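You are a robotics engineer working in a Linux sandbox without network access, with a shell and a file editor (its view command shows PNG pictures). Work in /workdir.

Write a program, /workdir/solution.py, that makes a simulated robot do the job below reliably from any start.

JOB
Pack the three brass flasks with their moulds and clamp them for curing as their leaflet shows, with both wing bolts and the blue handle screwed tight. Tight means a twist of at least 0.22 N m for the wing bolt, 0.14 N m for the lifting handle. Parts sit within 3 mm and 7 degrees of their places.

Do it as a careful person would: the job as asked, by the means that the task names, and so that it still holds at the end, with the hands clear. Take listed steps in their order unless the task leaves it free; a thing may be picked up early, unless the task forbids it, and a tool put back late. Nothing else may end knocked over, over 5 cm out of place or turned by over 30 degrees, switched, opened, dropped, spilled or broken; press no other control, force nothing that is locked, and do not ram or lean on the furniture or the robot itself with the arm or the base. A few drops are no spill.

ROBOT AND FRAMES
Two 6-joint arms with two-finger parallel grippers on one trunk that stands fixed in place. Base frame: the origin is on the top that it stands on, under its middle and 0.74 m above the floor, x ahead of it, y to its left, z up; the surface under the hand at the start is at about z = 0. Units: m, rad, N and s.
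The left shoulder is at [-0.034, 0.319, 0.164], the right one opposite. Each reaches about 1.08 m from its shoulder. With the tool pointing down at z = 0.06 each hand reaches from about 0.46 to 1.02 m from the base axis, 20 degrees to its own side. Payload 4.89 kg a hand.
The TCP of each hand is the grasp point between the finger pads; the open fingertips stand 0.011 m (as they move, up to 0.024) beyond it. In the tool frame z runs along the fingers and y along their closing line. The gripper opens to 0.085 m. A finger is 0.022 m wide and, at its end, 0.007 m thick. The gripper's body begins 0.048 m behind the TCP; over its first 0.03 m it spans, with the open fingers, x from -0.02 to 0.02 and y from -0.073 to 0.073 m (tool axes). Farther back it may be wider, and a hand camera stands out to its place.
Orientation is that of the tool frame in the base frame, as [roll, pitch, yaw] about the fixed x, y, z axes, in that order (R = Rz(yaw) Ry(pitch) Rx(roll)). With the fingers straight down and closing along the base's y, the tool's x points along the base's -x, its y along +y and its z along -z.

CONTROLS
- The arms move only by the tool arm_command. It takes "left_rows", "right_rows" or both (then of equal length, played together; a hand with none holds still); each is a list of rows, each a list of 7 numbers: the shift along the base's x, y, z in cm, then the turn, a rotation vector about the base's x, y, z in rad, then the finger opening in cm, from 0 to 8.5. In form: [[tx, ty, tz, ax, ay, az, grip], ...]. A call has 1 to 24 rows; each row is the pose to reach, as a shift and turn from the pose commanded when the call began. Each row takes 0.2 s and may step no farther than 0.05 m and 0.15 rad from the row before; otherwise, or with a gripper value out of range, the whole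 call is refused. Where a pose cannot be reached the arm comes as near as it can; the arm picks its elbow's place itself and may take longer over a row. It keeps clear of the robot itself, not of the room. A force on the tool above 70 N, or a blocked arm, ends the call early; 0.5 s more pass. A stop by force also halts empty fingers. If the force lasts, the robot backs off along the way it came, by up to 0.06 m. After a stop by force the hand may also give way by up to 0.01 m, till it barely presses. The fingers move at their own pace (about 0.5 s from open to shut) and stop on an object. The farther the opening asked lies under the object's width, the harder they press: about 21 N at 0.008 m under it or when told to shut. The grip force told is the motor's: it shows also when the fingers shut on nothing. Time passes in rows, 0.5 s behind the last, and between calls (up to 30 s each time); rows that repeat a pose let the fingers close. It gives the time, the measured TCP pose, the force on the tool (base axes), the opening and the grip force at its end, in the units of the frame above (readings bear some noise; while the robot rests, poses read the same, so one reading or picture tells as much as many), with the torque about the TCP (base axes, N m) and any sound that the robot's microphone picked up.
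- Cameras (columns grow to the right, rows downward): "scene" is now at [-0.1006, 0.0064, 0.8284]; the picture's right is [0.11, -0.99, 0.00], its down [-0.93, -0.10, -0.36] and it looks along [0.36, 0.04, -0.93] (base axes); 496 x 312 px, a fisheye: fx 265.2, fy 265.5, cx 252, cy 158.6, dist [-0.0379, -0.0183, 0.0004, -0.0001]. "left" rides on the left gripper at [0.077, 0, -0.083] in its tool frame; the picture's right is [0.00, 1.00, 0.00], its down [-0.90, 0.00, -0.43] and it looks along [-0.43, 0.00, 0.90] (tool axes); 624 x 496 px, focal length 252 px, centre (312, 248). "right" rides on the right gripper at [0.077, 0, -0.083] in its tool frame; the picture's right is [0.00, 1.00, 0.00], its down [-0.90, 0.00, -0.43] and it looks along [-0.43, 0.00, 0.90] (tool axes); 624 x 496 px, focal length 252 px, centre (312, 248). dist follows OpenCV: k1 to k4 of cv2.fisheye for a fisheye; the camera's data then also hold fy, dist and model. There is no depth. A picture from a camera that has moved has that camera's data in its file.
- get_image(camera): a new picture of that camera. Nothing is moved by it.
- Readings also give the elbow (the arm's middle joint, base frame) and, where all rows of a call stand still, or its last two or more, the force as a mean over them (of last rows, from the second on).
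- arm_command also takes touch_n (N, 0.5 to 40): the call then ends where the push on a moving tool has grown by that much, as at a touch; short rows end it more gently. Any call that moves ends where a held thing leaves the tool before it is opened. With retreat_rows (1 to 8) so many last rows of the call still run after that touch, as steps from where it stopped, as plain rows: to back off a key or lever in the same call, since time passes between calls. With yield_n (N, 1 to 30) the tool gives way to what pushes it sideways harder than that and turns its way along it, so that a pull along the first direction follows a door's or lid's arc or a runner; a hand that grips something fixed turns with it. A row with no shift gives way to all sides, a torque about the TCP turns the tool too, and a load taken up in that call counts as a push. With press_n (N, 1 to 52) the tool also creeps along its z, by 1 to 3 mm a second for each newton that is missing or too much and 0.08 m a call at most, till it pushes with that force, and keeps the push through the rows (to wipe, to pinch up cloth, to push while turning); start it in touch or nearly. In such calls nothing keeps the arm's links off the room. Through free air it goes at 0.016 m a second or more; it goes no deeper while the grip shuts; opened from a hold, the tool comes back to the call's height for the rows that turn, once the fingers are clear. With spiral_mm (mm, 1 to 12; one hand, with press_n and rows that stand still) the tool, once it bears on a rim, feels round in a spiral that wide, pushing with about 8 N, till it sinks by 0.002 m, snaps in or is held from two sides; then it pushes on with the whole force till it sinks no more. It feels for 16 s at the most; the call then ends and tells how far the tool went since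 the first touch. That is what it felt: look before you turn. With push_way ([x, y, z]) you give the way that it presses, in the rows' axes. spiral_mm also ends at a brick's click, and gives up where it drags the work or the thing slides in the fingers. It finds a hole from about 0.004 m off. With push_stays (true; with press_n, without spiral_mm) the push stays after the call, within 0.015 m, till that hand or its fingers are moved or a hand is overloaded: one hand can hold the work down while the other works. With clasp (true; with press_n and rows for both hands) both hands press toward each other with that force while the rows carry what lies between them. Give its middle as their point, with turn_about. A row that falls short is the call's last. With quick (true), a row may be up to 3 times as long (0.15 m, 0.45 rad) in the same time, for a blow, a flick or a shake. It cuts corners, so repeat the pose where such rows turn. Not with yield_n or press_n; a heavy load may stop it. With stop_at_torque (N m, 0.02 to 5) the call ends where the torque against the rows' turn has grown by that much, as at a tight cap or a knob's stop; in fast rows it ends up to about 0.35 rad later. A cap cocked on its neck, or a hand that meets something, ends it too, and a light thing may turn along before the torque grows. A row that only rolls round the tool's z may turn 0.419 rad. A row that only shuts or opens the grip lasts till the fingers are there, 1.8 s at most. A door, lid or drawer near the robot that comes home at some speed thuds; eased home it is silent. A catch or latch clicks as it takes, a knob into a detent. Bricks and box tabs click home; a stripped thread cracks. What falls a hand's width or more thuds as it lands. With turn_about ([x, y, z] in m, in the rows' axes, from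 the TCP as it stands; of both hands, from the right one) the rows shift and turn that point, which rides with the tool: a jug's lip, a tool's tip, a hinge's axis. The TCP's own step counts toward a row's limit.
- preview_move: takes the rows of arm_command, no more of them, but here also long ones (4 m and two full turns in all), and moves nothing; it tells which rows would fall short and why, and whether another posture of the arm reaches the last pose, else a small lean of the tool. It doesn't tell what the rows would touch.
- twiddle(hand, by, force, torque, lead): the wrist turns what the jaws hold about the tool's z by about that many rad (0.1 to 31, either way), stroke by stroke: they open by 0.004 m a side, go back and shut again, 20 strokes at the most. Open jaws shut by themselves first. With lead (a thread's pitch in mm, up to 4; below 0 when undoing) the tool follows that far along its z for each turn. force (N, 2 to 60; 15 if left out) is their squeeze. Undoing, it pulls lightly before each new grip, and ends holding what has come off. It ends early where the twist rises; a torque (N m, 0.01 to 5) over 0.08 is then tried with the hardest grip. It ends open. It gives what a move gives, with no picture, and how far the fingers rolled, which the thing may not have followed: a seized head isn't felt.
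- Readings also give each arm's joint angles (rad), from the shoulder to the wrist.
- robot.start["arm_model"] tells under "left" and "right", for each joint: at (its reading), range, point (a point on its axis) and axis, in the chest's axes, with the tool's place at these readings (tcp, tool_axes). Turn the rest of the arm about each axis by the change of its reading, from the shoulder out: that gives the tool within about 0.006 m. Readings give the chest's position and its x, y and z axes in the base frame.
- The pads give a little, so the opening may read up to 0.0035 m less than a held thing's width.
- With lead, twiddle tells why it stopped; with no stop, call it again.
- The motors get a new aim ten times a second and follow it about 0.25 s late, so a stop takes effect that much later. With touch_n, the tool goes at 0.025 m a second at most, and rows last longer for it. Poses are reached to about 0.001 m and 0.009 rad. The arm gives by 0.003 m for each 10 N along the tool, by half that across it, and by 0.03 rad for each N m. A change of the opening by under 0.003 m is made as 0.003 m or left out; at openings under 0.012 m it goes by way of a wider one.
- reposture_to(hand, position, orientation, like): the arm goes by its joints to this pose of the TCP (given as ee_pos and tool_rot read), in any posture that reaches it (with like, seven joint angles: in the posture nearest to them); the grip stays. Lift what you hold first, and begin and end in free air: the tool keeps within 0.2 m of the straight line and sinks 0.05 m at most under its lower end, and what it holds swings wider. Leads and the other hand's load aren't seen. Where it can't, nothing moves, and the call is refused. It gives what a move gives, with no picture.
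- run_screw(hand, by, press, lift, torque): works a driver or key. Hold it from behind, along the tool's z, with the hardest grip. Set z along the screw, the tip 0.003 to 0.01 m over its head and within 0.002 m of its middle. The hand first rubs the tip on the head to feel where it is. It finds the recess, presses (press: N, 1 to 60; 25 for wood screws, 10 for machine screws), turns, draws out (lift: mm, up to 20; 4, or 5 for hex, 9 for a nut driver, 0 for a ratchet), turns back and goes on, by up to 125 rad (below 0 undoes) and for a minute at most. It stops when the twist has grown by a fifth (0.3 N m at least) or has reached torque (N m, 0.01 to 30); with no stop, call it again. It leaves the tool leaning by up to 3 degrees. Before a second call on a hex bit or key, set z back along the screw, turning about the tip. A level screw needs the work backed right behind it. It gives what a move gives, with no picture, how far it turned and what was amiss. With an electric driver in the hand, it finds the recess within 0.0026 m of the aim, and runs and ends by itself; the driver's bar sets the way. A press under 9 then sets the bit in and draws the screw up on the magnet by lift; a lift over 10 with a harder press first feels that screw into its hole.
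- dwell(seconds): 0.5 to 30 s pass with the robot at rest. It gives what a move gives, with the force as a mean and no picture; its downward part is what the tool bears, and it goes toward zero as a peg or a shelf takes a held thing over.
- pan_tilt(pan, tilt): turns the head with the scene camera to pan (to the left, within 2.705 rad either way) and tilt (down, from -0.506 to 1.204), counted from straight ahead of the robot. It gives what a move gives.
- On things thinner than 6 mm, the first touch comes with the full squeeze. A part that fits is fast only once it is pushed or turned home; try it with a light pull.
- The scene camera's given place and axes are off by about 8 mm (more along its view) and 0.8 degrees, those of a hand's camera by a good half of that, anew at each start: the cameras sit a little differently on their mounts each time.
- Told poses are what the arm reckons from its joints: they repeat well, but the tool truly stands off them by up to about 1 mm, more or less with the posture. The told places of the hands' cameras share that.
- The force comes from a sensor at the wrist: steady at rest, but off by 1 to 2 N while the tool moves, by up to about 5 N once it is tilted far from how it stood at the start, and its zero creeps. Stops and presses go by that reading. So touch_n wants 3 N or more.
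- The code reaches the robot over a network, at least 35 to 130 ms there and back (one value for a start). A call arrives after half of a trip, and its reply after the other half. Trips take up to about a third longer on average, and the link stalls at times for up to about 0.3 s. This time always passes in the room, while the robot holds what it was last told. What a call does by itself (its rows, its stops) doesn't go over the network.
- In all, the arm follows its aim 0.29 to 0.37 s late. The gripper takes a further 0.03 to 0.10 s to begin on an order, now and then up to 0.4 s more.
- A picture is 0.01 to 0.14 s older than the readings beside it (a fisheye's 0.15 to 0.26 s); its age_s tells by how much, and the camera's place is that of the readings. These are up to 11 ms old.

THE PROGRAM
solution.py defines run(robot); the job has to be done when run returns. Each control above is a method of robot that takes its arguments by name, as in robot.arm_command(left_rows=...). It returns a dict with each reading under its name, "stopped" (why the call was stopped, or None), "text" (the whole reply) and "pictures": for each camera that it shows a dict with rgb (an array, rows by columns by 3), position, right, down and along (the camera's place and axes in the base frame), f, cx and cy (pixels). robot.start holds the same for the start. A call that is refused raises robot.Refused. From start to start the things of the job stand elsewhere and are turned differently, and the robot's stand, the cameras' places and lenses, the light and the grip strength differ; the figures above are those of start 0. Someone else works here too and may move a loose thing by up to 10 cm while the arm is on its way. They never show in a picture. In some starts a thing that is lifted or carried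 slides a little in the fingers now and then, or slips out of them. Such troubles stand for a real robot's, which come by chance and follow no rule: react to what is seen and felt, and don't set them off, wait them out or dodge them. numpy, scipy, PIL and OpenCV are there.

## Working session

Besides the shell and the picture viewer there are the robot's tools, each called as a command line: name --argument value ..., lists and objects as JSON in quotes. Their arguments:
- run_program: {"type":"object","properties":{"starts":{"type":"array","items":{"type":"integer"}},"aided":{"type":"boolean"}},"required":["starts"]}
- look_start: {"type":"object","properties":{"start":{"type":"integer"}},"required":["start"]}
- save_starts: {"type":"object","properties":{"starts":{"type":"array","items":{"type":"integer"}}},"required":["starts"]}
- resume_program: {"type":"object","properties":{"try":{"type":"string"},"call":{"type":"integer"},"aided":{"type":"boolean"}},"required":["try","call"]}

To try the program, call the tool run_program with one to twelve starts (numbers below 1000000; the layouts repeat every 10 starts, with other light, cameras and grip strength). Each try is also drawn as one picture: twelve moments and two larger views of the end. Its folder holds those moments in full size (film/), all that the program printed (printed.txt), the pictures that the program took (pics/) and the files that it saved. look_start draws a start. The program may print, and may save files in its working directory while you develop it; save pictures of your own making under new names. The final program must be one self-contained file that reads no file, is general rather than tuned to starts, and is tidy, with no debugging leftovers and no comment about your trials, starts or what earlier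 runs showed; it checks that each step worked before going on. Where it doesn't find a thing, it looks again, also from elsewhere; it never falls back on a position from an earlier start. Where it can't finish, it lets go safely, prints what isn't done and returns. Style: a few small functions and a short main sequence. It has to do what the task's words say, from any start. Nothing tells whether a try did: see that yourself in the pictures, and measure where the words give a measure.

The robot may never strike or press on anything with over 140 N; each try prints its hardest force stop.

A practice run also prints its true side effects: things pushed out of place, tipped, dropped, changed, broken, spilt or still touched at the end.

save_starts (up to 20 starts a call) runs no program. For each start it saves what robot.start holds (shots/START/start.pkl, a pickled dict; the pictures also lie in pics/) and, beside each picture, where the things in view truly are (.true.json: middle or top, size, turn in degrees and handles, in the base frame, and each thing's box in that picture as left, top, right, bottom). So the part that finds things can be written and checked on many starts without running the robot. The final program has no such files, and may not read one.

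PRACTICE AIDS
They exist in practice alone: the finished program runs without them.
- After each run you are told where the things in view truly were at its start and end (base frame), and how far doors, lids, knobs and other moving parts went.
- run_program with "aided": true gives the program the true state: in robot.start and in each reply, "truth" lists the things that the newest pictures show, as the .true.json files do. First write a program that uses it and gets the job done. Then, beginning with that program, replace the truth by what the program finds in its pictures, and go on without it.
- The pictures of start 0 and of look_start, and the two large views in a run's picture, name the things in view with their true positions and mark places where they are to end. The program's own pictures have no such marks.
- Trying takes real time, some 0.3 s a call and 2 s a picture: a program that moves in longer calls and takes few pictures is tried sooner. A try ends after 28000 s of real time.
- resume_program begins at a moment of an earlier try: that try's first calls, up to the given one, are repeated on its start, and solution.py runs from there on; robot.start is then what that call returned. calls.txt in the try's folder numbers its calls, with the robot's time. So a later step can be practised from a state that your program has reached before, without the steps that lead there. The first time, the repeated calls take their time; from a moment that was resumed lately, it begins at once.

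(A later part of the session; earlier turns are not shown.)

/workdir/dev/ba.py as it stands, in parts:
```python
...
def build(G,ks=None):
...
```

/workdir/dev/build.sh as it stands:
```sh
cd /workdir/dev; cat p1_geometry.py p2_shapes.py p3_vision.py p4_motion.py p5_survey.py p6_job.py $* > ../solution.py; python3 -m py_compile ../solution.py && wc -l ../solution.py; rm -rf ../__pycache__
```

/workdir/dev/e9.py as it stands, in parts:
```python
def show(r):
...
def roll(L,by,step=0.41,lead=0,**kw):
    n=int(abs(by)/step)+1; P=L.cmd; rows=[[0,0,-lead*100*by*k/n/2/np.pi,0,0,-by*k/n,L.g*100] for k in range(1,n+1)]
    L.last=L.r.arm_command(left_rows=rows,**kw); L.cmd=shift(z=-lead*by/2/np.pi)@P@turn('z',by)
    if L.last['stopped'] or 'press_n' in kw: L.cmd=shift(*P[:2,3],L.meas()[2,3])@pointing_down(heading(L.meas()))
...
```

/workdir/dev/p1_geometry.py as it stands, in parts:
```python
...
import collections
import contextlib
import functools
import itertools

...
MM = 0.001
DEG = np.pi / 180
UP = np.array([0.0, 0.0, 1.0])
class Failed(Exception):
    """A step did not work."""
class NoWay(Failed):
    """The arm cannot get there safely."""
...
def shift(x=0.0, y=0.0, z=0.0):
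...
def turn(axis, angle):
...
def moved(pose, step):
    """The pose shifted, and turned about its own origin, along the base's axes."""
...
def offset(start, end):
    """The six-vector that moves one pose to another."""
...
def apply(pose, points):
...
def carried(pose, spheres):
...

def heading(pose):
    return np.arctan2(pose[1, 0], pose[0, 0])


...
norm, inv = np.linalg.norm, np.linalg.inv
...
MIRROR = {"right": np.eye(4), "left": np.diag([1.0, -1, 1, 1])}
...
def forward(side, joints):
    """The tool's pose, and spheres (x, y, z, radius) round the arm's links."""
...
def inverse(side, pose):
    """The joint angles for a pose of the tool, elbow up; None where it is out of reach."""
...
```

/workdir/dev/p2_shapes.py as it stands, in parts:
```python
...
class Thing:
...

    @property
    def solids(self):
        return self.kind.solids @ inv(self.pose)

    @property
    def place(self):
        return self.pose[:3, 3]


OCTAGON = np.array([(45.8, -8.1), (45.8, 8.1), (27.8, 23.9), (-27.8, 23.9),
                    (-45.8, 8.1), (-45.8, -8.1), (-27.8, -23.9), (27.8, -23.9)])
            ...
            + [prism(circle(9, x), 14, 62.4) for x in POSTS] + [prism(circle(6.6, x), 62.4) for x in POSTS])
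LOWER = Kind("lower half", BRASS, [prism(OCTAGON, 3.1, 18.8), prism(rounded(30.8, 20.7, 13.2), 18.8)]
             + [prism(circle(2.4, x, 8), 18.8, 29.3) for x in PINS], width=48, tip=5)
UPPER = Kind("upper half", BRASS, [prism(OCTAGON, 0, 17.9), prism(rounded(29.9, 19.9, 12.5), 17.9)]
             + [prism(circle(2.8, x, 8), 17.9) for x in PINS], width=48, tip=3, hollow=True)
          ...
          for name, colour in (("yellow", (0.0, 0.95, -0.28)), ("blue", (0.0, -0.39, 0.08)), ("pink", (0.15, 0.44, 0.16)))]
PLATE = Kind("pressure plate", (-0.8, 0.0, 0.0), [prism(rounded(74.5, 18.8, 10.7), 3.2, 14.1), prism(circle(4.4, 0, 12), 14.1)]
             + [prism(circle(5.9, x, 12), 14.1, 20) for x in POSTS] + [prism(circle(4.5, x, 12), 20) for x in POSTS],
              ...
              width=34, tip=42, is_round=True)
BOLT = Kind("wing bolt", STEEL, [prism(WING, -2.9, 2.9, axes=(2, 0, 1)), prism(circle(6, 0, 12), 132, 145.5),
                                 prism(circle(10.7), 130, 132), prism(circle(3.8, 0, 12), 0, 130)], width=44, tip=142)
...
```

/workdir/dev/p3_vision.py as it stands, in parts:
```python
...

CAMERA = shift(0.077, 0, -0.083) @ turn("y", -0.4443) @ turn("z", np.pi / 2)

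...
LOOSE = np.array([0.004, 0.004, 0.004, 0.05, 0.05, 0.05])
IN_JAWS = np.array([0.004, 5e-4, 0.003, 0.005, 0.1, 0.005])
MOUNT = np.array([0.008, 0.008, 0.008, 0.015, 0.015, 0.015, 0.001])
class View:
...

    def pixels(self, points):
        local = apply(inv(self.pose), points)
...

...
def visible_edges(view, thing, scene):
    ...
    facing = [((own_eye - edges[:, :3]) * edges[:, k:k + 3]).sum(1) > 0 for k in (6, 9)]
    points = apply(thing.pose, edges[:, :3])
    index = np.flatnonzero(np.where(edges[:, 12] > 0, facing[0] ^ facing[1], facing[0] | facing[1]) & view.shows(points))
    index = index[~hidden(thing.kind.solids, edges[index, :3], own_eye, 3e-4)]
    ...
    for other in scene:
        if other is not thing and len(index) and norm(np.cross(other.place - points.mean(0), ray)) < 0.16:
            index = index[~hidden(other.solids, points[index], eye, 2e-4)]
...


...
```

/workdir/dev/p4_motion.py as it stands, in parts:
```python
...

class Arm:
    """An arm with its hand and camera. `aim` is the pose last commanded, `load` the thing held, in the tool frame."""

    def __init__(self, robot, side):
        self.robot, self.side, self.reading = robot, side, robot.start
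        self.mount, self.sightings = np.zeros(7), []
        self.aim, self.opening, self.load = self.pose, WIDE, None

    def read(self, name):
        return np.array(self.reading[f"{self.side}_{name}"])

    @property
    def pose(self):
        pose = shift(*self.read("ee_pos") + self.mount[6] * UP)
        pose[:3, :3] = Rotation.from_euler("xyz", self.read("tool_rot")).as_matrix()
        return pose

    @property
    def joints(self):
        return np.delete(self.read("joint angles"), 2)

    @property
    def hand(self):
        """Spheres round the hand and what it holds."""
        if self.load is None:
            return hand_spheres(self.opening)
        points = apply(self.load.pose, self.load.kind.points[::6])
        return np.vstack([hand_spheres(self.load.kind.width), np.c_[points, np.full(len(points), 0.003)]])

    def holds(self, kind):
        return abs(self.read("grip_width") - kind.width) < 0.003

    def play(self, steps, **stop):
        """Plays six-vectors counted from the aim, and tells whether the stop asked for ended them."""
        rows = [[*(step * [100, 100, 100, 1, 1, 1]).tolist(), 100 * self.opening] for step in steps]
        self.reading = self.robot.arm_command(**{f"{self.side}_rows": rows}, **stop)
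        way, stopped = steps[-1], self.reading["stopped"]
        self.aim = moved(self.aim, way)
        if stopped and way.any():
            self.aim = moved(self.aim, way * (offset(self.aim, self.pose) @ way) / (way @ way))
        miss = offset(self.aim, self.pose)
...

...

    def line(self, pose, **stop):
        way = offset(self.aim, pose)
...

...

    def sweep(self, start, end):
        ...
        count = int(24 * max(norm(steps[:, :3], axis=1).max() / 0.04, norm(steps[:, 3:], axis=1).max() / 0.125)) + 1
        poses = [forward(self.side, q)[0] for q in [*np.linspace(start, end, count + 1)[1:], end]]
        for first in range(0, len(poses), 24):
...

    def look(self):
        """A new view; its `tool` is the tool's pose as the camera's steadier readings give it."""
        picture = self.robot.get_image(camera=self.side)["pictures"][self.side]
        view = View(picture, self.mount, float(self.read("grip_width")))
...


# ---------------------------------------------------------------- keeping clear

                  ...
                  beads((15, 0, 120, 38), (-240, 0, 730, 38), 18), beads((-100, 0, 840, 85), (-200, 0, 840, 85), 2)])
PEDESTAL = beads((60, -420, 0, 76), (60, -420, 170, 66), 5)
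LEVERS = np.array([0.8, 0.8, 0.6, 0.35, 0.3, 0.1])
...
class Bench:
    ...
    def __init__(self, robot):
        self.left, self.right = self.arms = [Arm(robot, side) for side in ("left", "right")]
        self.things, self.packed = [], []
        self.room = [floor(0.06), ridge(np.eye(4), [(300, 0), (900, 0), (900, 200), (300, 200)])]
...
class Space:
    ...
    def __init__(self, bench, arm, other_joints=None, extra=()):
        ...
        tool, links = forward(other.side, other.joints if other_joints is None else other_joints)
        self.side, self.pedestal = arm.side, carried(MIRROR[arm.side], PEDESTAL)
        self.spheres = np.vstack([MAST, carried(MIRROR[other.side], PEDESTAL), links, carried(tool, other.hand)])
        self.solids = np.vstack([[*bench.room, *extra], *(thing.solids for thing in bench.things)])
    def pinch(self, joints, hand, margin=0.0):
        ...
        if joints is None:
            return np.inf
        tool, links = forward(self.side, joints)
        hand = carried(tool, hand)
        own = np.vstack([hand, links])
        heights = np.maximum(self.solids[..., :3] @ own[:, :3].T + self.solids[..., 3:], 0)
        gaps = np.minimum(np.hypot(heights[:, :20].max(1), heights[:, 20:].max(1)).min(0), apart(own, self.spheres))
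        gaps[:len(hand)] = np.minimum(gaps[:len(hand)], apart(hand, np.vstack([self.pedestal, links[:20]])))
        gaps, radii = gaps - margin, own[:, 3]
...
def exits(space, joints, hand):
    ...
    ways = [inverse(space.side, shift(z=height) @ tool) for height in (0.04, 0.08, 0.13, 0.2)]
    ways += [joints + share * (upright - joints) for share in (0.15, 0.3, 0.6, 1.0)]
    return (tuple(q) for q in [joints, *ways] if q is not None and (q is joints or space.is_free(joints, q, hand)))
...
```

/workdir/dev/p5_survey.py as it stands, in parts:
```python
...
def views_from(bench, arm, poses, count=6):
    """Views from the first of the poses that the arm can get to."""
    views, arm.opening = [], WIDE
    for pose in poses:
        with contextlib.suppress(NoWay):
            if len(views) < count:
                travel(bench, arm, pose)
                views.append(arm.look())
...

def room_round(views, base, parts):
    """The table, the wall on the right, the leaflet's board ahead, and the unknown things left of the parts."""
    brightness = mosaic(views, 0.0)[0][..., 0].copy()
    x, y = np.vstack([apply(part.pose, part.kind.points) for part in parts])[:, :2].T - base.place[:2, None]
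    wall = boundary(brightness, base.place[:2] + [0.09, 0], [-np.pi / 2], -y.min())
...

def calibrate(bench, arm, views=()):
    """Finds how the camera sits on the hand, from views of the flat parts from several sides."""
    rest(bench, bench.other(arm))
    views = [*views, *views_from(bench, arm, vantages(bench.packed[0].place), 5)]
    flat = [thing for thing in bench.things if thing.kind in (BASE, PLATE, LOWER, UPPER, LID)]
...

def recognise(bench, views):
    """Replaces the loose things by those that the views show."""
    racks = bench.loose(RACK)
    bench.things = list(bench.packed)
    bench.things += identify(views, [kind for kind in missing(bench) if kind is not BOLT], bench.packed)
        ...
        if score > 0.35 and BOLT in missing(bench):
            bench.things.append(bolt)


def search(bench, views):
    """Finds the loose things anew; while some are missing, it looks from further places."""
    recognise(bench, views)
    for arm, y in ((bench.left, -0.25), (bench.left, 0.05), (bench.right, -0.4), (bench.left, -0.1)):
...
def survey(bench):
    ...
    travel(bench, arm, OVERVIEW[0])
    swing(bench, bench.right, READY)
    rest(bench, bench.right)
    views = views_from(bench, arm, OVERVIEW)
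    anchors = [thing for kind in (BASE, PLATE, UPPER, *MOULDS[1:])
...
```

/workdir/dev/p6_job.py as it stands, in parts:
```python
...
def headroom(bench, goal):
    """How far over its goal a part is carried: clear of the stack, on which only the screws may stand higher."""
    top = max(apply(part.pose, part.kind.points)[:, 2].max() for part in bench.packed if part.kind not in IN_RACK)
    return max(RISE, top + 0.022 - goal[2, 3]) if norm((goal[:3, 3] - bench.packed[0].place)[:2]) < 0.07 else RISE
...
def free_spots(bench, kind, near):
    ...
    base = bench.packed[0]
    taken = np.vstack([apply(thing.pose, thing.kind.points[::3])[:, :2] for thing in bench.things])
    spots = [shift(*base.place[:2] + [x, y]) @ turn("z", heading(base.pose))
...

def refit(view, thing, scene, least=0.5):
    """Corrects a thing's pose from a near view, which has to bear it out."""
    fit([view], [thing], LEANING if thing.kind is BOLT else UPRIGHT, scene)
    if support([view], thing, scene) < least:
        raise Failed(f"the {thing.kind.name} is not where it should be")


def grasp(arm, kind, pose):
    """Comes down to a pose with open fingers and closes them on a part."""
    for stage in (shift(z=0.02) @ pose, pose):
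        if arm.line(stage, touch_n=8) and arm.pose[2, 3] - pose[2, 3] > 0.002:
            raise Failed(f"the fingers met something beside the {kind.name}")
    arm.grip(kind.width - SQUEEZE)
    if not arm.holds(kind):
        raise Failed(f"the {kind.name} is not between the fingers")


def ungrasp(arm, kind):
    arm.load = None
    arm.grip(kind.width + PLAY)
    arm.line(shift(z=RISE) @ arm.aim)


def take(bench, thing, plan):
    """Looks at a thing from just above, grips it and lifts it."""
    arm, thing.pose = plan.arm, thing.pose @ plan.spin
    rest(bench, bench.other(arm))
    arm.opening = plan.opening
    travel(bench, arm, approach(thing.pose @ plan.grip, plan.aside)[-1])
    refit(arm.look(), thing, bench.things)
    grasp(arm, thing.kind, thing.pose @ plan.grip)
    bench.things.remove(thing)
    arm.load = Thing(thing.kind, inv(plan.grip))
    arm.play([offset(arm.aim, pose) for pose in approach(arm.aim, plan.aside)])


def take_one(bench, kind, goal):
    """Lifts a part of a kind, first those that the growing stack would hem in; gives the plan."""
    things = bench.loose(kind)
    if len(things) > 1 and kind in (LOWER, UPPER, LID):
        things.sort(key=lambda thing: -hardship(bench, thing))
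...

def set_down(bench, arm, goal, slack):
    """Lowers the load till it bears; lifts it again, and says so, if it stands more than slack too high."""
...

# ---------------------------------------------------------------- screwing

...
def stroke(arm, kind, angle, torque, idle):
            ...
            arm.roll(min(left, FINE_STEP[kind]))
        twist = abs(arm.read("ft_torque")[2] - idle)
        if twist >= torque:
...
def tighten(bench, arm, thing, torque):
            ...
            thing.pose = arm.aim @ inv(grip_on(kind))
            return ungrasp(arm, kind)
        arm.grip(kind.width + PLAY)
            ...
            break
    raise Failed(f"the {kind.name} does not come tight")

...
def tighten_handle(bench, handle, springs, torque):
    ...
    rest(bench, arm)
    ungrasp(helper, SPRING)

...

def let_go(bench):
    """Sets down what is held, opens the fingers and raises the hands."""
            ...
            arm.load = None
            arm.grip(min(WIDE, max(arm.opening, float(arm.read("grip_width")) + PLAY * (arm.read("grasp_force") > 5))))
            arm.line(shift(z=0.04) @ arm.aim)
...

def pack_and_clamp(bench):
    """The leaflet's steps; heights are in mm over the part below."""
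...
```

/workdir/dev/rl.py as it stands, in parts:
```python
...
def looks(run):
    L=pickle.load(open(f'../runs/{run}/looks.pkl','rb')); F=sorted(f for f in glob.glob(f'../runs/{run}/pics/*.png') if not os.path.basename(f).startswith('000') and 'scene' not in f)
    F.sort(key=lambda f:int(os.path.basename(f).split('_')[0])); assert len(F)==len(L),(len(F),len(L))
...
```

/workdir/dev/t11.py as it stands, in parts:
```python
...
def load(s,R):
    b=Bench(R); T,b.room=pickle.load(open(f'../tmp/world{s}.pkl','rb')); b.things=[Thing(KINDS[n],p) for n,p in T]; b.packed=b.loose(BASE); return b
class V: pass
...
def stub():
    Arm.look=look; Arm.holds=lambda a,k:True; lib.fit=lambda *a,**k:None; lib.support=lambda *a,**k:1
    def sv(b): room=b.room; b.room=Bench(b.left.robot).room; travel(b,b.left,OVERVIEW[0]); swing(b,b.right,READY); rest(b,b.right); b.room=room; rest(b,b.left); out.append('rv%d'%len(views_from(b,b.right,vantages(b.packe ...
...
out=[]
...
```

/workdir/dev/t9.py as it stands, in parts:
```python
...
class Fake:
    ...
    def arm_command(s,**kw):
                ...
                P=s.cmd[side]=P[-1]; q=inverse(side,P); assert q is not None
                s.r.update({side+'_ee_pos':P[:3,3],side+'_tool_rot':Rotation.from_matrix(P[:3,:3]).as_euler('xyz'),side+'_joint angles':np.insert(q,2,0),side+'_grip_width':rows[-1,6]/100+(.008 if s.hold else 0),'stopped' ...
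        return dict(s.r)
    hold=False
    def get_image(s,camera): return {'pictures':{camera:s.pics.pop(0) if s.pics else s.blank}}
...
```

View /workdir/tmp/v.png

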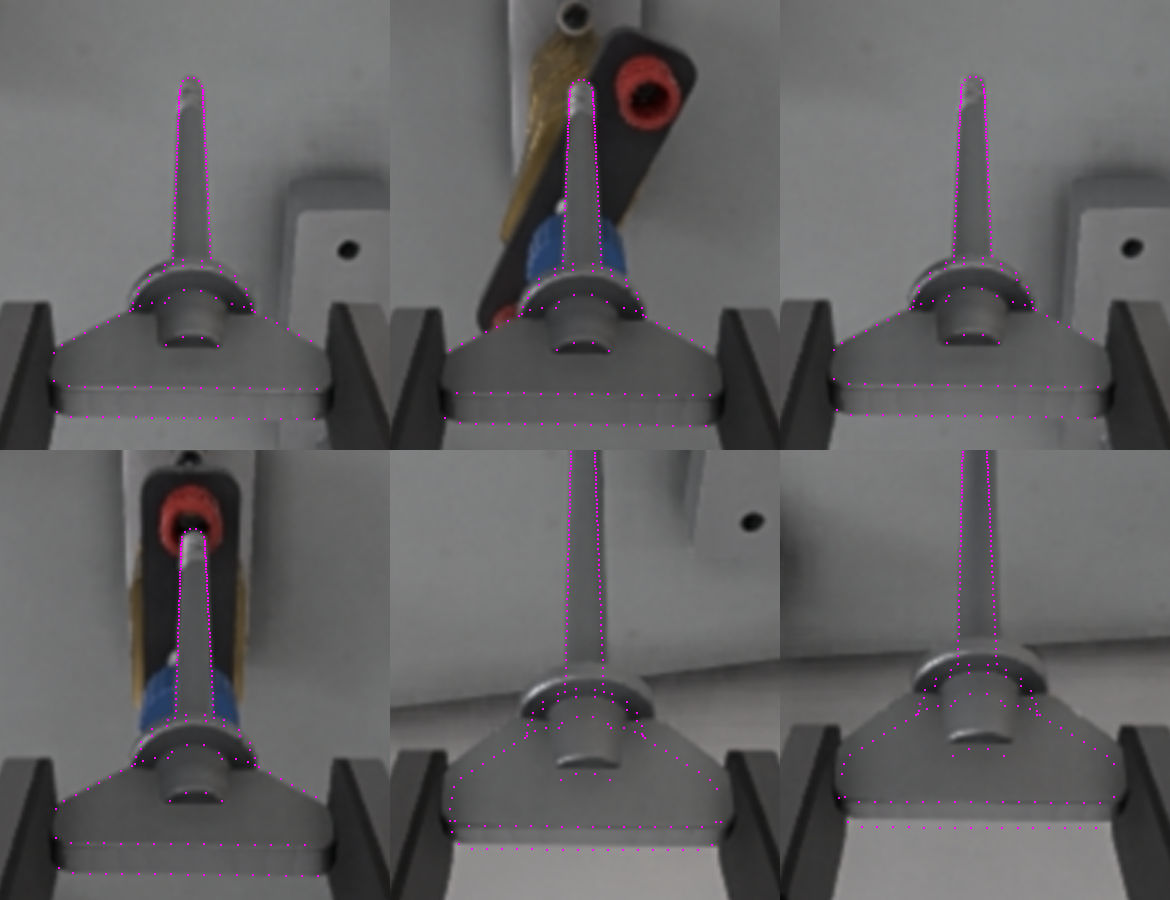

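```bash
cd /workdir/dev; mkdir -p old; cp p[1-6]*.py hooks.py old/; python3 - <<'EOF'
def sub(f,a,b,n=1):
    s=open(f).read(); assert s.count(a)>=1,(f,a); open(f,'w').write(s.replace(a,b) if n==0 else s.replace(a,b,n))
def between(f,a,b,new):
    s=open(f).read(); i=s.index(a); j=s.index(b,i) if b else len(s); open(f,'w').write(s[:i]+new+s[j:])
sub('p1_geometry.py','import contextlib\n','import contextlib\nimport copy\n')
sub('p1_geometry.py','''def heading(pose):''','''def grown(spheres, margin):
    return spheres + [0, 0, 0, margin]


def heading(pose):''')
sub('p2_shapes.py','''OCTAGON = ''','''def as_one(things):
    """Several things as one rigid kind, whose frame is the base frame."""
    kind, edges = copy.copy(things[0].kind), []
    for thing in things:
        vectors = thing.kind.edges[:, 3:12].reshape(-1, 3) @ thing.pose[:3, :3].T
        edges.append(np.c_[thing.points, vectors.reshape(-1, 9), thing.kind.edges[:, 12]])
    kind.solids, kind.edges = np.vstack([thing.solids for thing in things]), np.vstack(edges)
    kind.points = kind.edges[:, :3]
    return kind


OCTAGON = ''')
sub('p2_shapes.py','''    @property
    def place(self):''','''    @property
    def points(self):
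        return apply(self.pose, self.kind.points)

    @property
    def place(self):''')
f='p3_vision.py'
sub(f,'shift(0.077, 0, -0.083)','shift(0.0768, 0, -0.0831)')
sub(f,'''IN_JAWS = np.array([0.004, 5e-4, 0.003, 0.005, 0.1, 0.005])''','''AS_GRIPPED = np.array([0.004, 5e-4, 1e-5, 0.005, 1e-4, 0.005])
SLIPPED = np.array([0.004, 5e-4, 0.004, 0.005, 0.1, 0.005])''')
sub(f,'''    def pixels(self, points):''','''    @property
    def tool(self):
        return shift(z=self.mount[6]) @ self.told @ inv(CAMERA)

    def pixels(self, points):''')
sub(f,'''    points = apply(thing.pose, edges[:, :3])
    index''','''    points = thing.points
    index''')
sub(f,"if other is not thing and len(index) and norm(np.cross(other.place - points.mean(0), ray)) < 0.16:","if other is not thing and len(index) and norm(np.cross(other.place - points.mean(0), ray)) < 0.2:")
f='p4_motion.py'
between(f,'class Arm:','    def line(','''class Arm:
    """An arm with its hand and camera. `aim` is the pose last commanded, `load` the thing held, in the tool frame."""

    def __init__(self, robot, side):
        self.robot, self.side, self.reading = robot, side, robot.start
        self.mount, self.bias, self.out_of_reach = np.zeros(7), np.zeros(3), []
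        self.aim, self.opening, self.gripping = self.pose, WIDE, None
        self.load = self.source = None

    def read(self, name):
        return np.array(self.reading[f"{self.side}_{name}"])

    @property
    def pose(self):
        pose = shift(*self.read("ee_pos") + self.bias + self.mount[6] * UP)
        pose[:3, :3] = Rotation.from_euler("xyz", self.read("tool_rot")).as_matrix()
        return pose

    @property
    def joints(self):
        return np.delete(self.read("joint angles"), 2)

    @property
    def hand(self):
        """Spheres round the hand and what it holds."""
        spheres = hand_spheres(self.gripping.width if self.gripping else self.opening)
        return np.vstack([spheres, np.insert(self.load.points[::6], 3, 0.003, axis=1)]) if self.load else spheres

    def send(self, steps, **options):
        opening = self.gripping.width - SQUEEZE if self.gripping else self.opening
        rows = [[*(step * [100, 100, 100, 1, 1, 1]).tolist(), 100 * opening] for step in steps]
        self.reading = self.robot.arm_command(**{f"{self.side}_rows": rows}, **options)
        if self.gripping and abs(self.read("grip_width") - self.gripping.width) > 0.003:
            self.aim, self.load = self.pose, None
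            raise Failed(f"the {self.gripping.name} is not between the fingers")
        return self.reading["stopped"]

    def play(self, steps, **stop):
        """Plays six-vectors counted from the aim, and tells whether the stop asked for ended them."""
        way, stopped = steps[-1], self.send(steps, **stop)
        goal = self.aim = moved(self.aim, way)
        if stopped and way.any():
            self.aim = moved(goal, way * (offset(goal, self.pose) @ way) / (way @ way))
        miss = offset(self.aim, self.pose)
        if norm(miss[:3]) > 0.005 or norm(miss[3:]) > 0.05 or stopped and not stop:
            self.aim = self.pose
            self.out_of_reach.append(goal)
            raise Failed(stopped or f"the {self.side} arm fell short")
        self.aim = moved(self.aim, 0.2 * miss)
        return bool(stopped)

    def close(self, kind):
        self.gripping = kind
        self.play([np.zeros(6)])

    def open(self):
        self.gripping = self.load = None
        self.play([np.zeros(6)])

    def feel_for_hole(self):
        self.send([np.zeros(6)] * 2, press_n=6, spiral_mm=4, push_way=[0, 0, -1])
        self.aim = self.pose

    def follow(self, poses):
        for first in range(0, len(poses), 24):
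            self.play([offset(self.aim, pose) for pose in poses[first:first + 24]])

''')
between(f,'        poses = [forward(self.side, q)[0] for q in [*np','# ---------------------------------------------------------------- keeping','''        self.follow([forward(self.side, q)[0] for q in [*np.linspace(start, end, count + 1)[1:], end]])

    def look(self):
        """A new view. The camera's place is told more truly than the tool's, so it corrects the latter."""
        picture = self.robot.get_image(camera=self.side)["pictures"][self.side]
        view = View(picture, self.mount, float(self.read("grip_width")))
        self.bias += (view.tool - self.pose)[:3, 3]
        return view


''')
sub(f,'PEDESTAL = beads((60, -420, 0, 76), (60, -420, 170, 66), 5)','PEDESTAL = beads((60, -420, 0, 96), (60, -420, 170, 86), 5)')
sub(f,'''        self.things, self.packed = [], []''','''        self.things, self.packed, self.tight, self.expected = [], [], [], None''')
sub(f,'''        self.side, self.pedestal = arm.side, carried(MIRROR[arm.side], PEDESTAL)
        self.spheres = np.vstack([MAST, carried(MIRROR[other.side], PEDESTAL), links, carried(tool, other.hand)])''','''        self.side, self.out_of_reach, self.pedestal = arm.side, arm.out_of_reach, carried(MIRROR[arm.side], PEDESTAL)
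        self.spheres = np.vstack([MAST, carried(MIRROR[other.side], PEDESTAL), grown(links, 0.015),
                                  grown(carried(tool, other.hand), 0.008)])''')
sub(f,'np.vstack([self.pedestal, links[:20]])','np.vstack([self.pedestal, grown(links[:20], 0.022)])')
sub(f,'''            return np.inf
        worst = 0.0''','''            return np.inf
        if any((np.abs(pose - bad) < [0.15, 0.15, 0.15, 0.025]).all() for bad in self.out_of_reach for pose in poses):
            return np.inf
        worst = 0.0''')
sub(f,'''    ways += [joints + share''','''    ways += [inverse(space.side, shift(z=0.035) @ tool @ shift(y=aside)) for aside in (-0.035, 0.035)]
    ways += [joints + share''')
f='p5_survey.py'
between(f,'    views, arm.opening = [], WIDE','def room_round','''    rest(bench, bench.other(arm))
    views = []
    for pose in poses:
        with contextlib.suppress(NoWay):
            if len(views) < count:
                travel(bench, arm, pose)
                views.append(arm.look())
    if not views:
        raise NoWay(f"the {arm.side} camera cannot be brought to look")
    return views


''')
sub(f,"np.vstack([apply(part.pose, part.kind.points) for part in parts])","np.vstack([part.points for part in parts])")
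sub(f,'''    rest(bench, bench.other(arm))
    views = [*views,''','''    views = [*views,''')
sub(f,'''def recognise(bench, views):
    """Replaces the loose things by those that the views show."""
    racks = bench.loose(RACK)
''','''def find_stack(bench, views):
    """Finds the base with all that is packed on it, where it stood or elsewhere."""
    moves = [base.pose @ inv(bench.packed[0].pose) for base, _ in proposals(views, BASE, np.eye(4), 3)]
    stack, _ = best_fit(views, as_one(bench.packed), [np.eye(4), *moves], UPRIGHT, [])
    for part in bench.packed:
        part.pose = stack.pose @ part.pose


def recognise(bench, views):
    """Replaces the loose things by those that the views show, on the table, in the rack or on the stack."""
    racks = bench.loose(RACK)
''')
sub(f,'''            bench.things.append(bolt)
''','''            bench.things.append(bolt)
    if bench.expected and bench.expected.kind in missing(bench):
        poses = [shift(z=z) @ bench.expected.pose for z in (0, 0.004, 0.008, 0.012)]
        thing, score = best_fit(views, bench.expected.kind, poses, LOOSE, bench.things)
        bench.things += [thing] * int(score > 0.5)
''')
sub(f,'''            rest(bench, bench.other(arm))
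            views = views + views_from(bench, arm, vantages([0.3, y, 0], 0.36), 4)
''','''            with contextlib.suppress(NoWay):
                views = views + views_from(bench, arm, vantages([0.3, y, 0], 0.36), 4)
''')
sub(f,'''    swing(bench, bench.right, READY)
    rest(bench, bench.right)
''','''    swing(bench, bench.right, READY)
''')
f='p6_job.py'
sub(f,"top = max(apply(part.pose, part.kind.points)[:, 2].max() for","top = max(part.points[:, 2].max() for")
sub(f,"np.vstack([apply(thing.pose, thing.kind.points[::3])[:, :2] for thing in bench.things])","np.vstack([thing.points[::3, :2] for thing in bench.things])")
between(f,'def refit(','# ---------------------------------------------------------------- screwing','''def refit(view, thing, scene, least=0.5):
    """Corrects a thing's pose from a near view, which has to bear it out."""
    fit([view], [thing], LEANING if thing.kind is BOLT else UPRIGHT, scene)
    if support([view], thing, scene) < least:
        raise Failed(f"the {thing.kind.name} is not where it should be")


def refit_stack(view, bench, cover):
    """Corrects the poses of the packed parts as one, then those of the plate and what it carries."""
    for first in [k for k, part in enumerate(bench.packed) if part.kind in (BASE, PLATE)]:
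        parts = bench.packed[first:]
        whole = Thing(as_one(parts), np.eye(4))
        refit(view, whole, [cover], 0.35)
        for part in parts:
            part.pose = whole.pose @ part.pose


def grasp(arm, kind, pose):
    """Comes down to a pose with open fingers and closes them on a part."""
    for stage in (shift(z=0.02) @ pose, pose):
        if arm.line(stage, touch_n=8) and arm.pose[2, 3] - pose[2, 3] > 0.002:
            raise Failed(f"the fingers met something beside the {kind.name}")
    arm.close(kind)


def ungrasp(arm, aside=0.0):
    arm.open()
    arm.follow(approach(arm.aim, aside)[1:])


def take(bench, thing, plan):
    """Looks at a thing from just above, grips it and lifts it."""
    arm, thing.pose = plan.arm, thing.pose @ plan.spin
    rest(bench, bench.other(arm))
    arm.opening = plan.opening
    travel(bench, arm, approach(thing.pose @ plan.grip, plan.aside)[-1])
    refit(arm.look(), thing, bench.things)
    grasp(arm, thing.kind, thing.pose @ plan.grip)
    bench.things.remove(thing)
    arm.load, arm.source = Thing(thing.kind, inv(plan.grip)), (thing.pose, plan.aside)
    arm.follow(approach(arm.aim, plan.aside))


def take_one(bench, kind, goal):
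    """Lifts a part of a kind, first one that lies on the stack or that the stack would hem in; gives the plan."""
    things = bench.loose(kind)
    if len(things) > 1 and kind in (LOWER, UPPER, LID):
        things.sort(key=lambda thing: -hardship(bench, thing))
    for thing in sorted(things, key=lambda thing: norm((thing.place - goal[:3, 3])[:2]) > 0.03):
        if plan := best_plan(bench, thing, goal):
            take(bench, thing, plan)
            return plan
    raise NoWay(f"there is no room to take the {kind.name}")


def load_in(view, load):
    """The held thing as the view shows it: as it was gripped, unless it has clearly slipped or swung."""
    kind, pinch = load.kind, view.tool @ shift(z=fingertip(load.kind.width) - 0.008)
    held, score = best_fit([view], kind, [view.tool @ load.pose], AS_GRIPPED, [])
    slips = [shift(z=z * MM) @ pinch @ shift(x * MM) @ turn("y", swing * DEG) @ inv(pinch) @ held.pose
             for x, z, swing in itertools.product((-5, 0, 5), (0, -4, -9), (-16, -8, -3, 0, 3, 8, 16))]
    slipped, better = best_fit([view], kind, slips, SLIPPED, [])
    if max(score, better) < 0.45:
        raise Failed(f"the {kind.name} has shifted in the fingers")
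    return slipped if better > score + 0.1 else held


def hover(bench, arm, goal):
    """Carries the load over its goal and measures how it lies in the fingers; gives the view and the load as seen."""
    travel(bench, arm, shift(z=headroom(bench, goal)) @ goal @ inv(arm.load.pose))
    view = arm.look()
    held = load_in(view, arm.load)
    arm.load.pose = inv(view.tool) @ held.pose
    return view, held


def set_down(bench, arm, goal):
    """Lowers the load to its goal till it bears, and tells how much too high it stands."""
    pose = goal @ inv(arm.load.pose)
    arm.line(shift(z=headroom(bench, goal) - 0.008) @ pose)
    arm.line(shift(z=-0.005) @ pose, touch_n=8)
    for _ in range(3 * (arm.load.kind in IN_RACK)):
        if arm.pose[2, 3] - pose[2, 3] > 0.001:
            arm.feel_for_hole()
    return arm.pose[2, 3] - pose[2, 3]


def release(bench, arm, goal):
    """Lets go of the load at its goal; gives a view of it, and the thing."""
    thing = Thing(arm.load.kind, goal)
    bench.things.append(thing)
    ungrasp(arm)
    return arm.look(), thing


def seat_for(carrier, place, base):
    """A part's pose on its carrier; flask parts use the play between them to keep the stack over the base."""
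    pose = carrier.pose @ place
    drift = offset(pose, base.pose) * [1, 1, 0, 0, 0, 0]
    drift[5] = (heading(base.pose) - heading(pose) + np.pi / 2) % np.pi - np.pi / 2
    play = np.array([0.7 * MM] * 3 + [1.0 * DEG] * 3) * (carrier.kind is not PLATE)
    return moved(pose, np.clip(0.6 * drift, -play, play))


def sits(thing, seat):
    miss = offset(seat, thing.pose)
    skew = 0.0 if thing.kind.is_round or thing.kind is BOLT else np.sin(heading(thing.pose) - heading(seat))
    return norm(miss[:3]) < 0.003 and thing.pose[2, 2] > np.cos(4 * DEG) and abs(skew) < np.sin(4 * DEG)


def insert(bench, kind, seat):
    """Takes a part and lowers it into its seat, a little aside if it catches; gives it as it is seen to lie."""
    plan = take_one(bench, kind, seat())
    arm, spin = plan.arm, plan.end_spin
    for aside in (0.0, 0.0, 0.001, -0.001):
        view, held = hover(bench, arm, seat() @ spin)
        refit_stack(view, bench, held)
        above = arm.aim
        if set_down(bench, arm, seat() @ spin @ shift(aside)) < (0.008 if kind is SPRING else 0.0018):
            view, thing = release(bench, arm, seat() @ spin)
            refit_stack(view, bench, thing)
            refit(view, thing, bench.things, 0.4)
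            return thing
        arm.line(shift(z=above[2, 3] - arm.aim[2, 3]) @ arm.aim)
    raise Failed(f"the {kind.name} does not go into its place")


def install(bench, kind, carrier, z, x=0):
    """Sees to it that a part of a kind sits on its carrier, z mm up and x mm along."""
    seat = functools.partial(seat_for, carrier, shift(x * MM, 0, z * MM), bench.packed[0])
    bench.expected = Thing(kind, seat())
    thing = next((thing for thing in bench.loose(kind) if sits(thing, seat())), None) or insert(bench, kind, seat)
    if not sits(thing, seat()):
        raise Failed(f"the {kind.name} lies askew")
    bench.packed.append(thing)
    return thing


def make_room(bench):
    """Moves the plate away in good time if the stack would come to stand in the way of taking it."""
    (plate,) = bench.loose(PLATE)
    if hardship(bench, plate) > 5:
        for spot in free_spots(bench, PLATE, plate.place):
            if hardship(bench, Thing(PLATE, spot)) < 4 and (plan := best_plan(bench, plate, spot)):
                take(bench, plate, plan)
                hover(bench, plan.arm, spot @ plan.end_spin)
                set_down(bench, plan.arm, spot @ plan.end_spin)
                return refit(*release(bench, plan.arm, spot @ plan.end_spin), bench.things)


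''')
between(f,'            return ungrasp(arm, kind)','    raise Failed(f"the {kind.name} does not come tight")','''            return ungrasp(arm)
        arm.open()
        arm.roll(-np.pi)
        idle, lead = arm.read("ft_torque")[2], 0.0
        arm.close(kind)
''')
sub(f,'ungrasp(helper, SPRING)','ungrasp(helper)')
between(f,'def let_go(','def pack_and_clamp','''def put_back(bench, arm):
    """Returns the load to where it was taken from."""
    pose, aside = arm.source
    path = approach(pose @ inv(arm.load.pose), aside)
    travel(bench, arm, path[-1])
    arm.follow(path[:0:-1])
    if arm.line(shift(z=-0.005) @ path[0], touch_n=8) and arm.load.kind in IN_RACK:
        arm.feel_for_hole()
    bench.things.append(Thing(arm.load.kind, pose))
    ungrasp(arm, aside)


def let_go(bench):
    """Puts back what is held, opens the fingers and frees the hands."""
    for arm in bench.arms:
        if arm.load:
            put_back(bench, arm)
        arm.open()
        if not Space(bench, arm).has_exit(arm.aim, arm.hand):
            arm.line(shift(z=0.025) @ arm.aim)


def persist(bench, step, *arguments):
    """Does a step; after a mishap it lets go, finds the things anew and tries again."""
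    for _ in range(4):
        try:
            return step(bench, *arguments)
        except Failed as mishap:
            print(f"Trying again: {mishap}.")
        let_go(bench)
        views = views_from(bench, bench.left, OVERVIEW)
        find_stack(bench, views)
        search(bench, views)
    return step(bench, *arguments)


''')
EOF
cat > hooks.py <<'EOF'


# ================================================================ development hooks
import pickle as _pk, traceback as _tb, base64 as _b64
np.set_printoptions(precision=1, suppress=True, linewidth=250)
_LOG, _LOOKS, _S = open("log.txt", "w", buffering=1), [], dict(calls=0, clock=0.0, truth=[], bench=None, step=0, skip=0, packed=[])
def _log(*a): print("%4d %6.1f" % (_S["calls"], _S["clock"]), *a, file=_LOG)
def _name(a): return a.kind.name if isinstance(a, Thing) else a.name if isinstance(a, Kind) else a.side if isinstance(a, Arm) else "%.3g" % a if isinstance(a, (int, float)) else ""
def _d(a, b): d = offset(a, b); return np.r_[d[:3] * 1000, d[3:] / DEG]
def _truth(thing):
    key = {"lower half": "lower", "upper half": "upper", "pressure plate": "plate", "wing bolt": "bolt"}.get(thing.kind.name, thing.kind.name.split()[-1])
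    c = apply(thing.pose, np.array([0, 0, .013 if key == "mould" else thing.kind.points[:, 2].max() / 2]))
    T = [t for t in _S["truth"] if key in t["name"] and (key == "base" or "base" not in t["name"])]
    if not T: return ""
    t = min(T, key=lambda t: norm(np.array(t["centre"]) - c))
    if norm(np.array(t["centre"]) - c) > .03: return ""
    return "err %s yaw %.1f tilt %s" % ((c - t["centre"]) * 1000, (heading(thing.pose) / DEG - t["yaw"] + 45) % 90 - 45, t.get("tilt"))
class _Robot:
    def __init__(s, r): s.r, s.start, s.Refused = r, r.start, r.Refused
    def __getattr__(s, n):
        def call(**k):
            r = getattr(s.r, n)(**k); _S["calls"] += 1; _S["clock"] = r.get("clock", _S["clock"])
            if n == "get_image" and r.get("truth"): _S["truth"] = r["truth"]["things"] if isinstance(r["truth"], dict) else r["truth"]
            if n == "arm_command":
                side = "left" if "left_rows" in k else "right"
                odd = [l[:260] for l in r["text"].splitlines() if not l.startswith(("clock", "left_", "right_", "chest", "head", "left joints", "right joints", "stopped", "truth"))]
                if odd or r["stopped"] and "as much as was asked" not in r["stopped"]: _log("   !", side, (r["stopped"] or "")[:200] * ("as much as was asked" not in (r["stopped"] or "")), odd, r[side + "_force"])
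            return r
        return call
def _wrap(name, after=None, before=None):
    f = globals()[name]
    def g(*a, **k):
        b = before(*a) if before else None
        try: r = f(*a, **k)
        except Failed as e:
            if after: _log(name, *map(_name, a), "FAILED", e)
            raise
        if after: _log(name, *[n for n in map(_name, a) if n], after(r, b, *a))
        return r
    globals()[name] = g
_look = Arm.look
def _lk(arm):
    v = _look(arm); b = _S["bench"]
    _LOOKS.append(dict(call=_S["calls"], side=arm.side, mount=arm.mount.copy(), opening=float(arm.read("grip_width")), tool=v.tool, aim=arm.aim, things=[(t.kind.name, t.pose) for t in b.things], packed=[b.things.index(t) for t in b.packed], load=arm.load and (arm.load.kind.name, arm.load.pose), truth=_S["truth"]))
    _pk.dump(_LOOKS, open("looks.pkl", "wb")); return v
Arm.look = _lk
_wrap("calibrate", lambda r, _, b, a, *v: a.mount * 1000)
_wrap("recognise", lambda r, _, b, v: "%d views, missing %s" % (len(v), [k.name for k in missing(b)]))
_wrap("take", lambda r, _, b, t, p: "%s cost %.1f tilt %.0f aside %.0f w %.4f g %.1f" % (p.arm.side, p.cost, np.arcsin(-p.grip[0, 2]) / DEG, p.aside * 1000, p.arm.read("grip_width"), p.arm.read("grasp_force")))
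def _mid(t, p): return p @ shift(*t.kind.points.mean(0))
_wrap("refit", lambda r, p, v, t, sc, *l: "s %.2f moved %s %s" % (support([v], t, sc), _d(_mid(t, p), _mid(t, t.pose))[[0, 1, 5]], _truth(t)), lambda v, t, *a: t.pose)
_bf = best_fit
def best_fit(*a):
    r = _bf(*a); _S["fits"] = _S.get("fits", [])[-1:] + [r]; return r
_wrap("hover", lambda r, p, b, a, g: "s %.2f/%.2f slid %s (free %s) miss %s %s" % (*[f[1] for f in _S["fits"]], _d(np.eye(4), inv(p) @ a.load.pose)[:5], _d(np.eye(4), inv(r[0].tool @ p) @ _S["fits"][1][0].pose)[[0, 2, 4]], _d(a.aim, r[0].tool)[:3], _truth(r[1])), lambda b, a, g: a.load.pose)
_wrap("set_down", lambda r, _, b, a, g: "dz %.1f F %s" % (r * 1000, a.read("force")))
_wrap("install", lambda r, _, b, k, c, *a: "on carrier %s on base %s" % (_d(c.pose, r.pose)[[0, 1, 5]], _d(b.packed[0].pose, r.pose)[[0, 1, 5]]))
_wrap("stroke", lambda r, h, a, k, ang, tq, idle: "%s turned %.2f at %s T %.2f idle %.2f F %s w %.1f" % (r, (h - heading(a.aim)) % (2 * np.pi), a.pose[:3, 3] * 1000, a.read("ft_torque")[2], idle, a.read("force"), a.read("grip_width") * 1000), lambda a, *r: heading(a.aim))
_wrap("tighten", lambda r, _, b, *a: "")
_wrap("put_back", lambda r, _, b, *a: "")
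_persist = persist
def persist(b, step, *a):
    _S["step"] += 1
    if _S["step"] <= _S["skip"]: return _S["packed"].pop(0) if step is install else None
    _pk.dump(dict(step=_S["step"] - 1, things=[(t.kind.name, t.pose) for t in b.things], packed=[b.things.index(t) for t in b.packed], room=b.room, arms=[(x.mount, x.bias, x.aim, x.opening) for x in b.arms]), open("state%04d.pkl" % _S["calls"], "wb"))
    _log("==", *map(_name, a)); return _persist(b, step, *a)
_init = Bench.__init__
def _bi(b, robot): _init(b, robot); _S["bench"] = b
Bench.__init__ = _bi
def _resume(blob, calls):
    st = _pk.loads(_b64.b64decode(blob)); K = {k.name: k for k in [*KIT, BOLT, RACK]}
    def sv(b):
        b.things = [Thing(K[n], p) for n, p in st["things"]]; b.packed = [b.things[i] for i in st["packed"]]; b.room = st["room"]
        for x, (m, bias, aim, op) in zip(b.arms, st["arms"]): x.mount, x.aim, x.opening = m, aim, op; x.bias = bias if np.shape(bias) == (3,) else np.zeros(3)
        _S.update(skip=st.get("step", len(b.packed)), packed=b.packed[1:], calls=calls)
    globals()["survey"] = sv
_run = run
def run(robot):
    try: _run(_Robot(robot))
    except Exception: _log(_tb.format_exc()); raise
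    finally: _log("end")
EOF
cat > resume.sh <<'EOF'
# resume.sh RUN STATE_NO CALL [extra.py]
cd /workdir/dev; python3 -c "
import base64;print('_resume(%r,$3)'%base64.b64encode(open('../runs/$1/state%04d.pkl'%$2,'rb').read()))" > _res.py; bash build.sh hooks.py _res.py $4
EOF
python3 - <<'EOF'
s=open('t9.py').read(); s=s.replace("rows[-1,6]/100+(.008 if s.hold else 0)","rows[-1,6]/100+(.008 if s.bench and getattr(s.bench,side).gripping else 0)").replace("hold=False","bench=None"); open('t9.py','w').write(s)
s=open('t11.py').read(); s=s.replace("b=Bench(R); T,","b=R.bench=Bench(R); T,").replace("Arm.holds=lambda a,k:True;","Arm.feel_for_hole=lambda a:None; lib.load_in=lambda v,l:Thing(l.kind,v.tool@l.pose);"); open('t11.py','w').write(s)
EOF
bash build.sh hooks.py && bash par.sh t11.py
```

```text
1339 ../solution.py
0 ok t 477 cpu 35 rv7 low yel upp lid-16(6) low blu upp lid+8 low pin-8 upp lid pre-48 spr spr han+8(7) rhold y-0.07 lean-90 tilt50 camlow (13) turn:l2 win win-24 turn:l2 turn:l2 turn:l2
1 FAIL there is no room for both hands at the plate t 267 cpu 22 rv4 low yel-8 upp lid+8 low blu upp lid+8 low pin upp lid pre+24 spr spr han(3)
2 ok t 428 cpu 31 rv4 low+8^ yel upp lid+16 low blu upp lid-8 low pin upp lid-16 pre spr spr han+8(7) rhold y-0.07 lean-60 tilt50 camlow (23) turn:l2 win-8 win-24 turn:l2 turn:l2 turn:l2
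3 FAIL the right arm finds no free way t 293 cpu 22 rv7 low yel-8 upp lid+16 low blu-8 upp lid+8 low pin upp lid pre spr spr han+8(7) rhold y-0.07 lean-90 tilt50 camlow (23)
4 FAIL there is no room for both hands at the plate t 274 cpu 21 rv4 low yel upp lid+8 low blu upp lid+8 low pin-8 upp lid pre spr+8 spr han+8(6)
5 FAIL there is no room for both hands at the plate t 271 cpu 24 rv4 low yel upp lid+16 low blu upp lid low pin+32 upp lid pre-8 spr spr han(3)
6 FAIL there is no room to take the upper half t 247 cpu 31 rv8 low yel upp-24 lidR low blu upp lidR-24 low pin
7 ok t 463 cpu 33 rv7 low-24 yel upp+8 lid+32 low blu upp lid low pin upp lid pre-8 spr spr han+8(6) rhold y-0.06 lean-30 tilt50 camlow (0) turn:l3 win win+24 turn:l2 turn:l2 turn:l2
8 FAIL there is no room for both hands at the plate t 285 cpu 24 rv7 low+16 yel upp lid+8s(13) low blu upp lid low pin upp lid+8 pre-24 spr spr han+8(7)
9 FAIL there is no room for both hands at the plate t 278 cpu 21 rv4 low+32x12 yel upp lid+16 low blu upp lid low pin upp lid pre spr spr han+8(6)
```

```bash
cd /workdir/dev; cat > x2.py <<'EOF'

def _yaws(arm):
    arm.look(); return [(t['name'][:9],t['yaw']) for t in _S['truth'] if abs(t['centre'][0]-_S['bench'].packed[0].place[0])<.01 and abs(t['centre'][1]-_S['bench'].packed[0].place[1])<.01 and 'mould' not in t['name']]
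def tighten_handle(bench, thing, springs, torque):
    arm=bench.left; kind=HANDLE
    pinch, start = half_turn_start(Space(bench, arm), thing)
    arm.opening = kind.width + PLAY
    travel(bench, arm, shift(z=RISE) @ start)
    refit(arm.look(), thing, bench.things); _log(_yaws(arm))
    pose = shift(*apply(thing.pose, grip_on(kind)[:3, 3]) - start[:3, 3]) @ start
    grasp(arm, kind, pose)
    def st(tag): _log(tag,'at',arm.pose[:3,3]*1000,'yaw %.2f'%heading(arm.pose),'T',arm.read('ft_torque')*100,'F',arm.read('force'),'w %.1f'%(arm.read('grip_width')*1000),(arm.reading['stopped'] or '')[:90])
    st('gripped')
    for k in range(10):
        h0=heading(arm.pose); idle=arm.read('ft_torque')[2]
        N=12 if k<6 else 30
        s=arm.send([np.zeros(6)]*3+[np.array([0,0,0,0,0,-np.pi*(j+1)/14]) for j in range(14)],press_n=N,stop_at_torque=.1); st('stroke')
        done=False
        while s and (h0-heading(arm.pose))%(2*np.pi)<np.pi-.1:
            arm.send([np.zeros(6)]*3+[np.array([0,0,0,0,0,-.06])]*3,press_n=N); st('fine')
            if abs(arm.read('ft_torque')[2]-idle)>=.25: done=True; break
        back=(h0-heading(arm.pose))%(2*np.pi)
        arm.send([np.zeros(6)]*2); st('still')
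        arm.gripping=None; arm.send([np.zeros(6)]); st('open')
        if done: break
        arm.send([np.array([0,0,0,0,0,back*(j+1)/8]) for j in range(8)]); 
        if k in(0,5): _log(_yaws(arm))
        arm.gripping=kind; arm.send([np.zeros(6)]); st('shut')
    arm.aim=arm.pose; ungrasp(arm); _log(_yaws(arm))
    raise KeyboardInterrupt
def run(robot,r=run):
    try: r(robot)
    except KeyboardInterrupt: pass
EOF
bash resume.sh 012_start8 289 288 x2.py
```

```text
1373 ../solution.py
```

resume_program --try "012_start8" --call 288 --aided true

```text
start 8: the program ran to its end; ended at 599 s after 60 calls; force stops 0; side effects: none; picture: runs/016_start8/film.png
truly, at the start (base frame, m): flask clamp base middle [0.312, -0.159, 0.031], turned -91.0 degrees; lower flask half middle [0.142, -0.046, 0.015], turned -100.0 degrees; bridge mould middle [0.419, 0.046, 0.013], turned -84.0 degrees; upper flask half middle [0.191, -0.273, 0.009], turned -60.0 degrees; flask lid middle [0.266, -0.429, 0.006], turned -92.0 degrees; lower flask half middle [0.22, -0.022, 0.015], turned -99.0 degrees; bridge mould middle [0.41, 0.134, 0.013], turned -77.0 degrees; upper flask half middle [0.325, -0.297, 0.009], turned -86.0 degrees; flask lid middle [0.405, -0.405, 0.006], turned -98.0 degrees; lower flask half middle [0.396, -0.05, 0.015], turned -89.0 degrees; bridge mould middle [0.22, 0.085, 0.013], turned -68.0 degrees; upper flask half middle [0.472, -0.063, 0.009], turned -87.0 degrees; flask lid middle [0.48, -0.214, 0.006], turned -82.0 degrees; pressure plate middle [0.4, -0.188, 0.01], turned -96.0 degrees; clamp spring middle [0.501, 0.013, 0.013], turned -79.0 degrees; clamp spring middle [0.488, 0.099, 0.013], turned -100.0 degrees
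truly, at the end (base frame, m): flask clamp base middle [0.312, -0.159, 0.031], turned -91.0 degrees; lower flask half middle [0.312, -0.159, 0.026], turned -91.0 degrees; upper flask half middle [0.313, -0.159, 0.039], turned -91.0 degrees; flask lid middle [0.312, -0.159, 0.137], turned -92.0 degrees; lower flask half middle [0.312, -0.158, 0.069], turned -91.0 degrees; upper flask half middle [0.313, -0.158, 0.082], turned -91.0 degrees; flask lid middle [0.312, -0.159, 0.051], turned -91.0 degrees; lower flask half middle [0.312, -0.159, 0.112], turned -92.0 degrees; upper flask half middle [0.312, -0.159, 0.125], turned -93.0 degrees; flask lid middle [0.313, -0.159, 0.094], turned -91.0 degrees; pressure plate middle [0.312, -0.159, 0.151], turned -92.0 degrees; clamp spring middle [0.315, -0.099, 0.168], turned -82.0 degrees; clamp spring middle [0.31, -0.219, 0.168], turned -108.0 degrees; wing bolt middle [0.495, -0.318, 0.081], turned -10.0 degrees; wing bolt middle [0.476, -0.42, 0.081], turned -10.0 degrees; lifting handle middle [0.312, -0.159, 0.178], turned 76.0 degrees
Trying again: the handle is not between the fingers.
Not finished: the left arm fell short.
```

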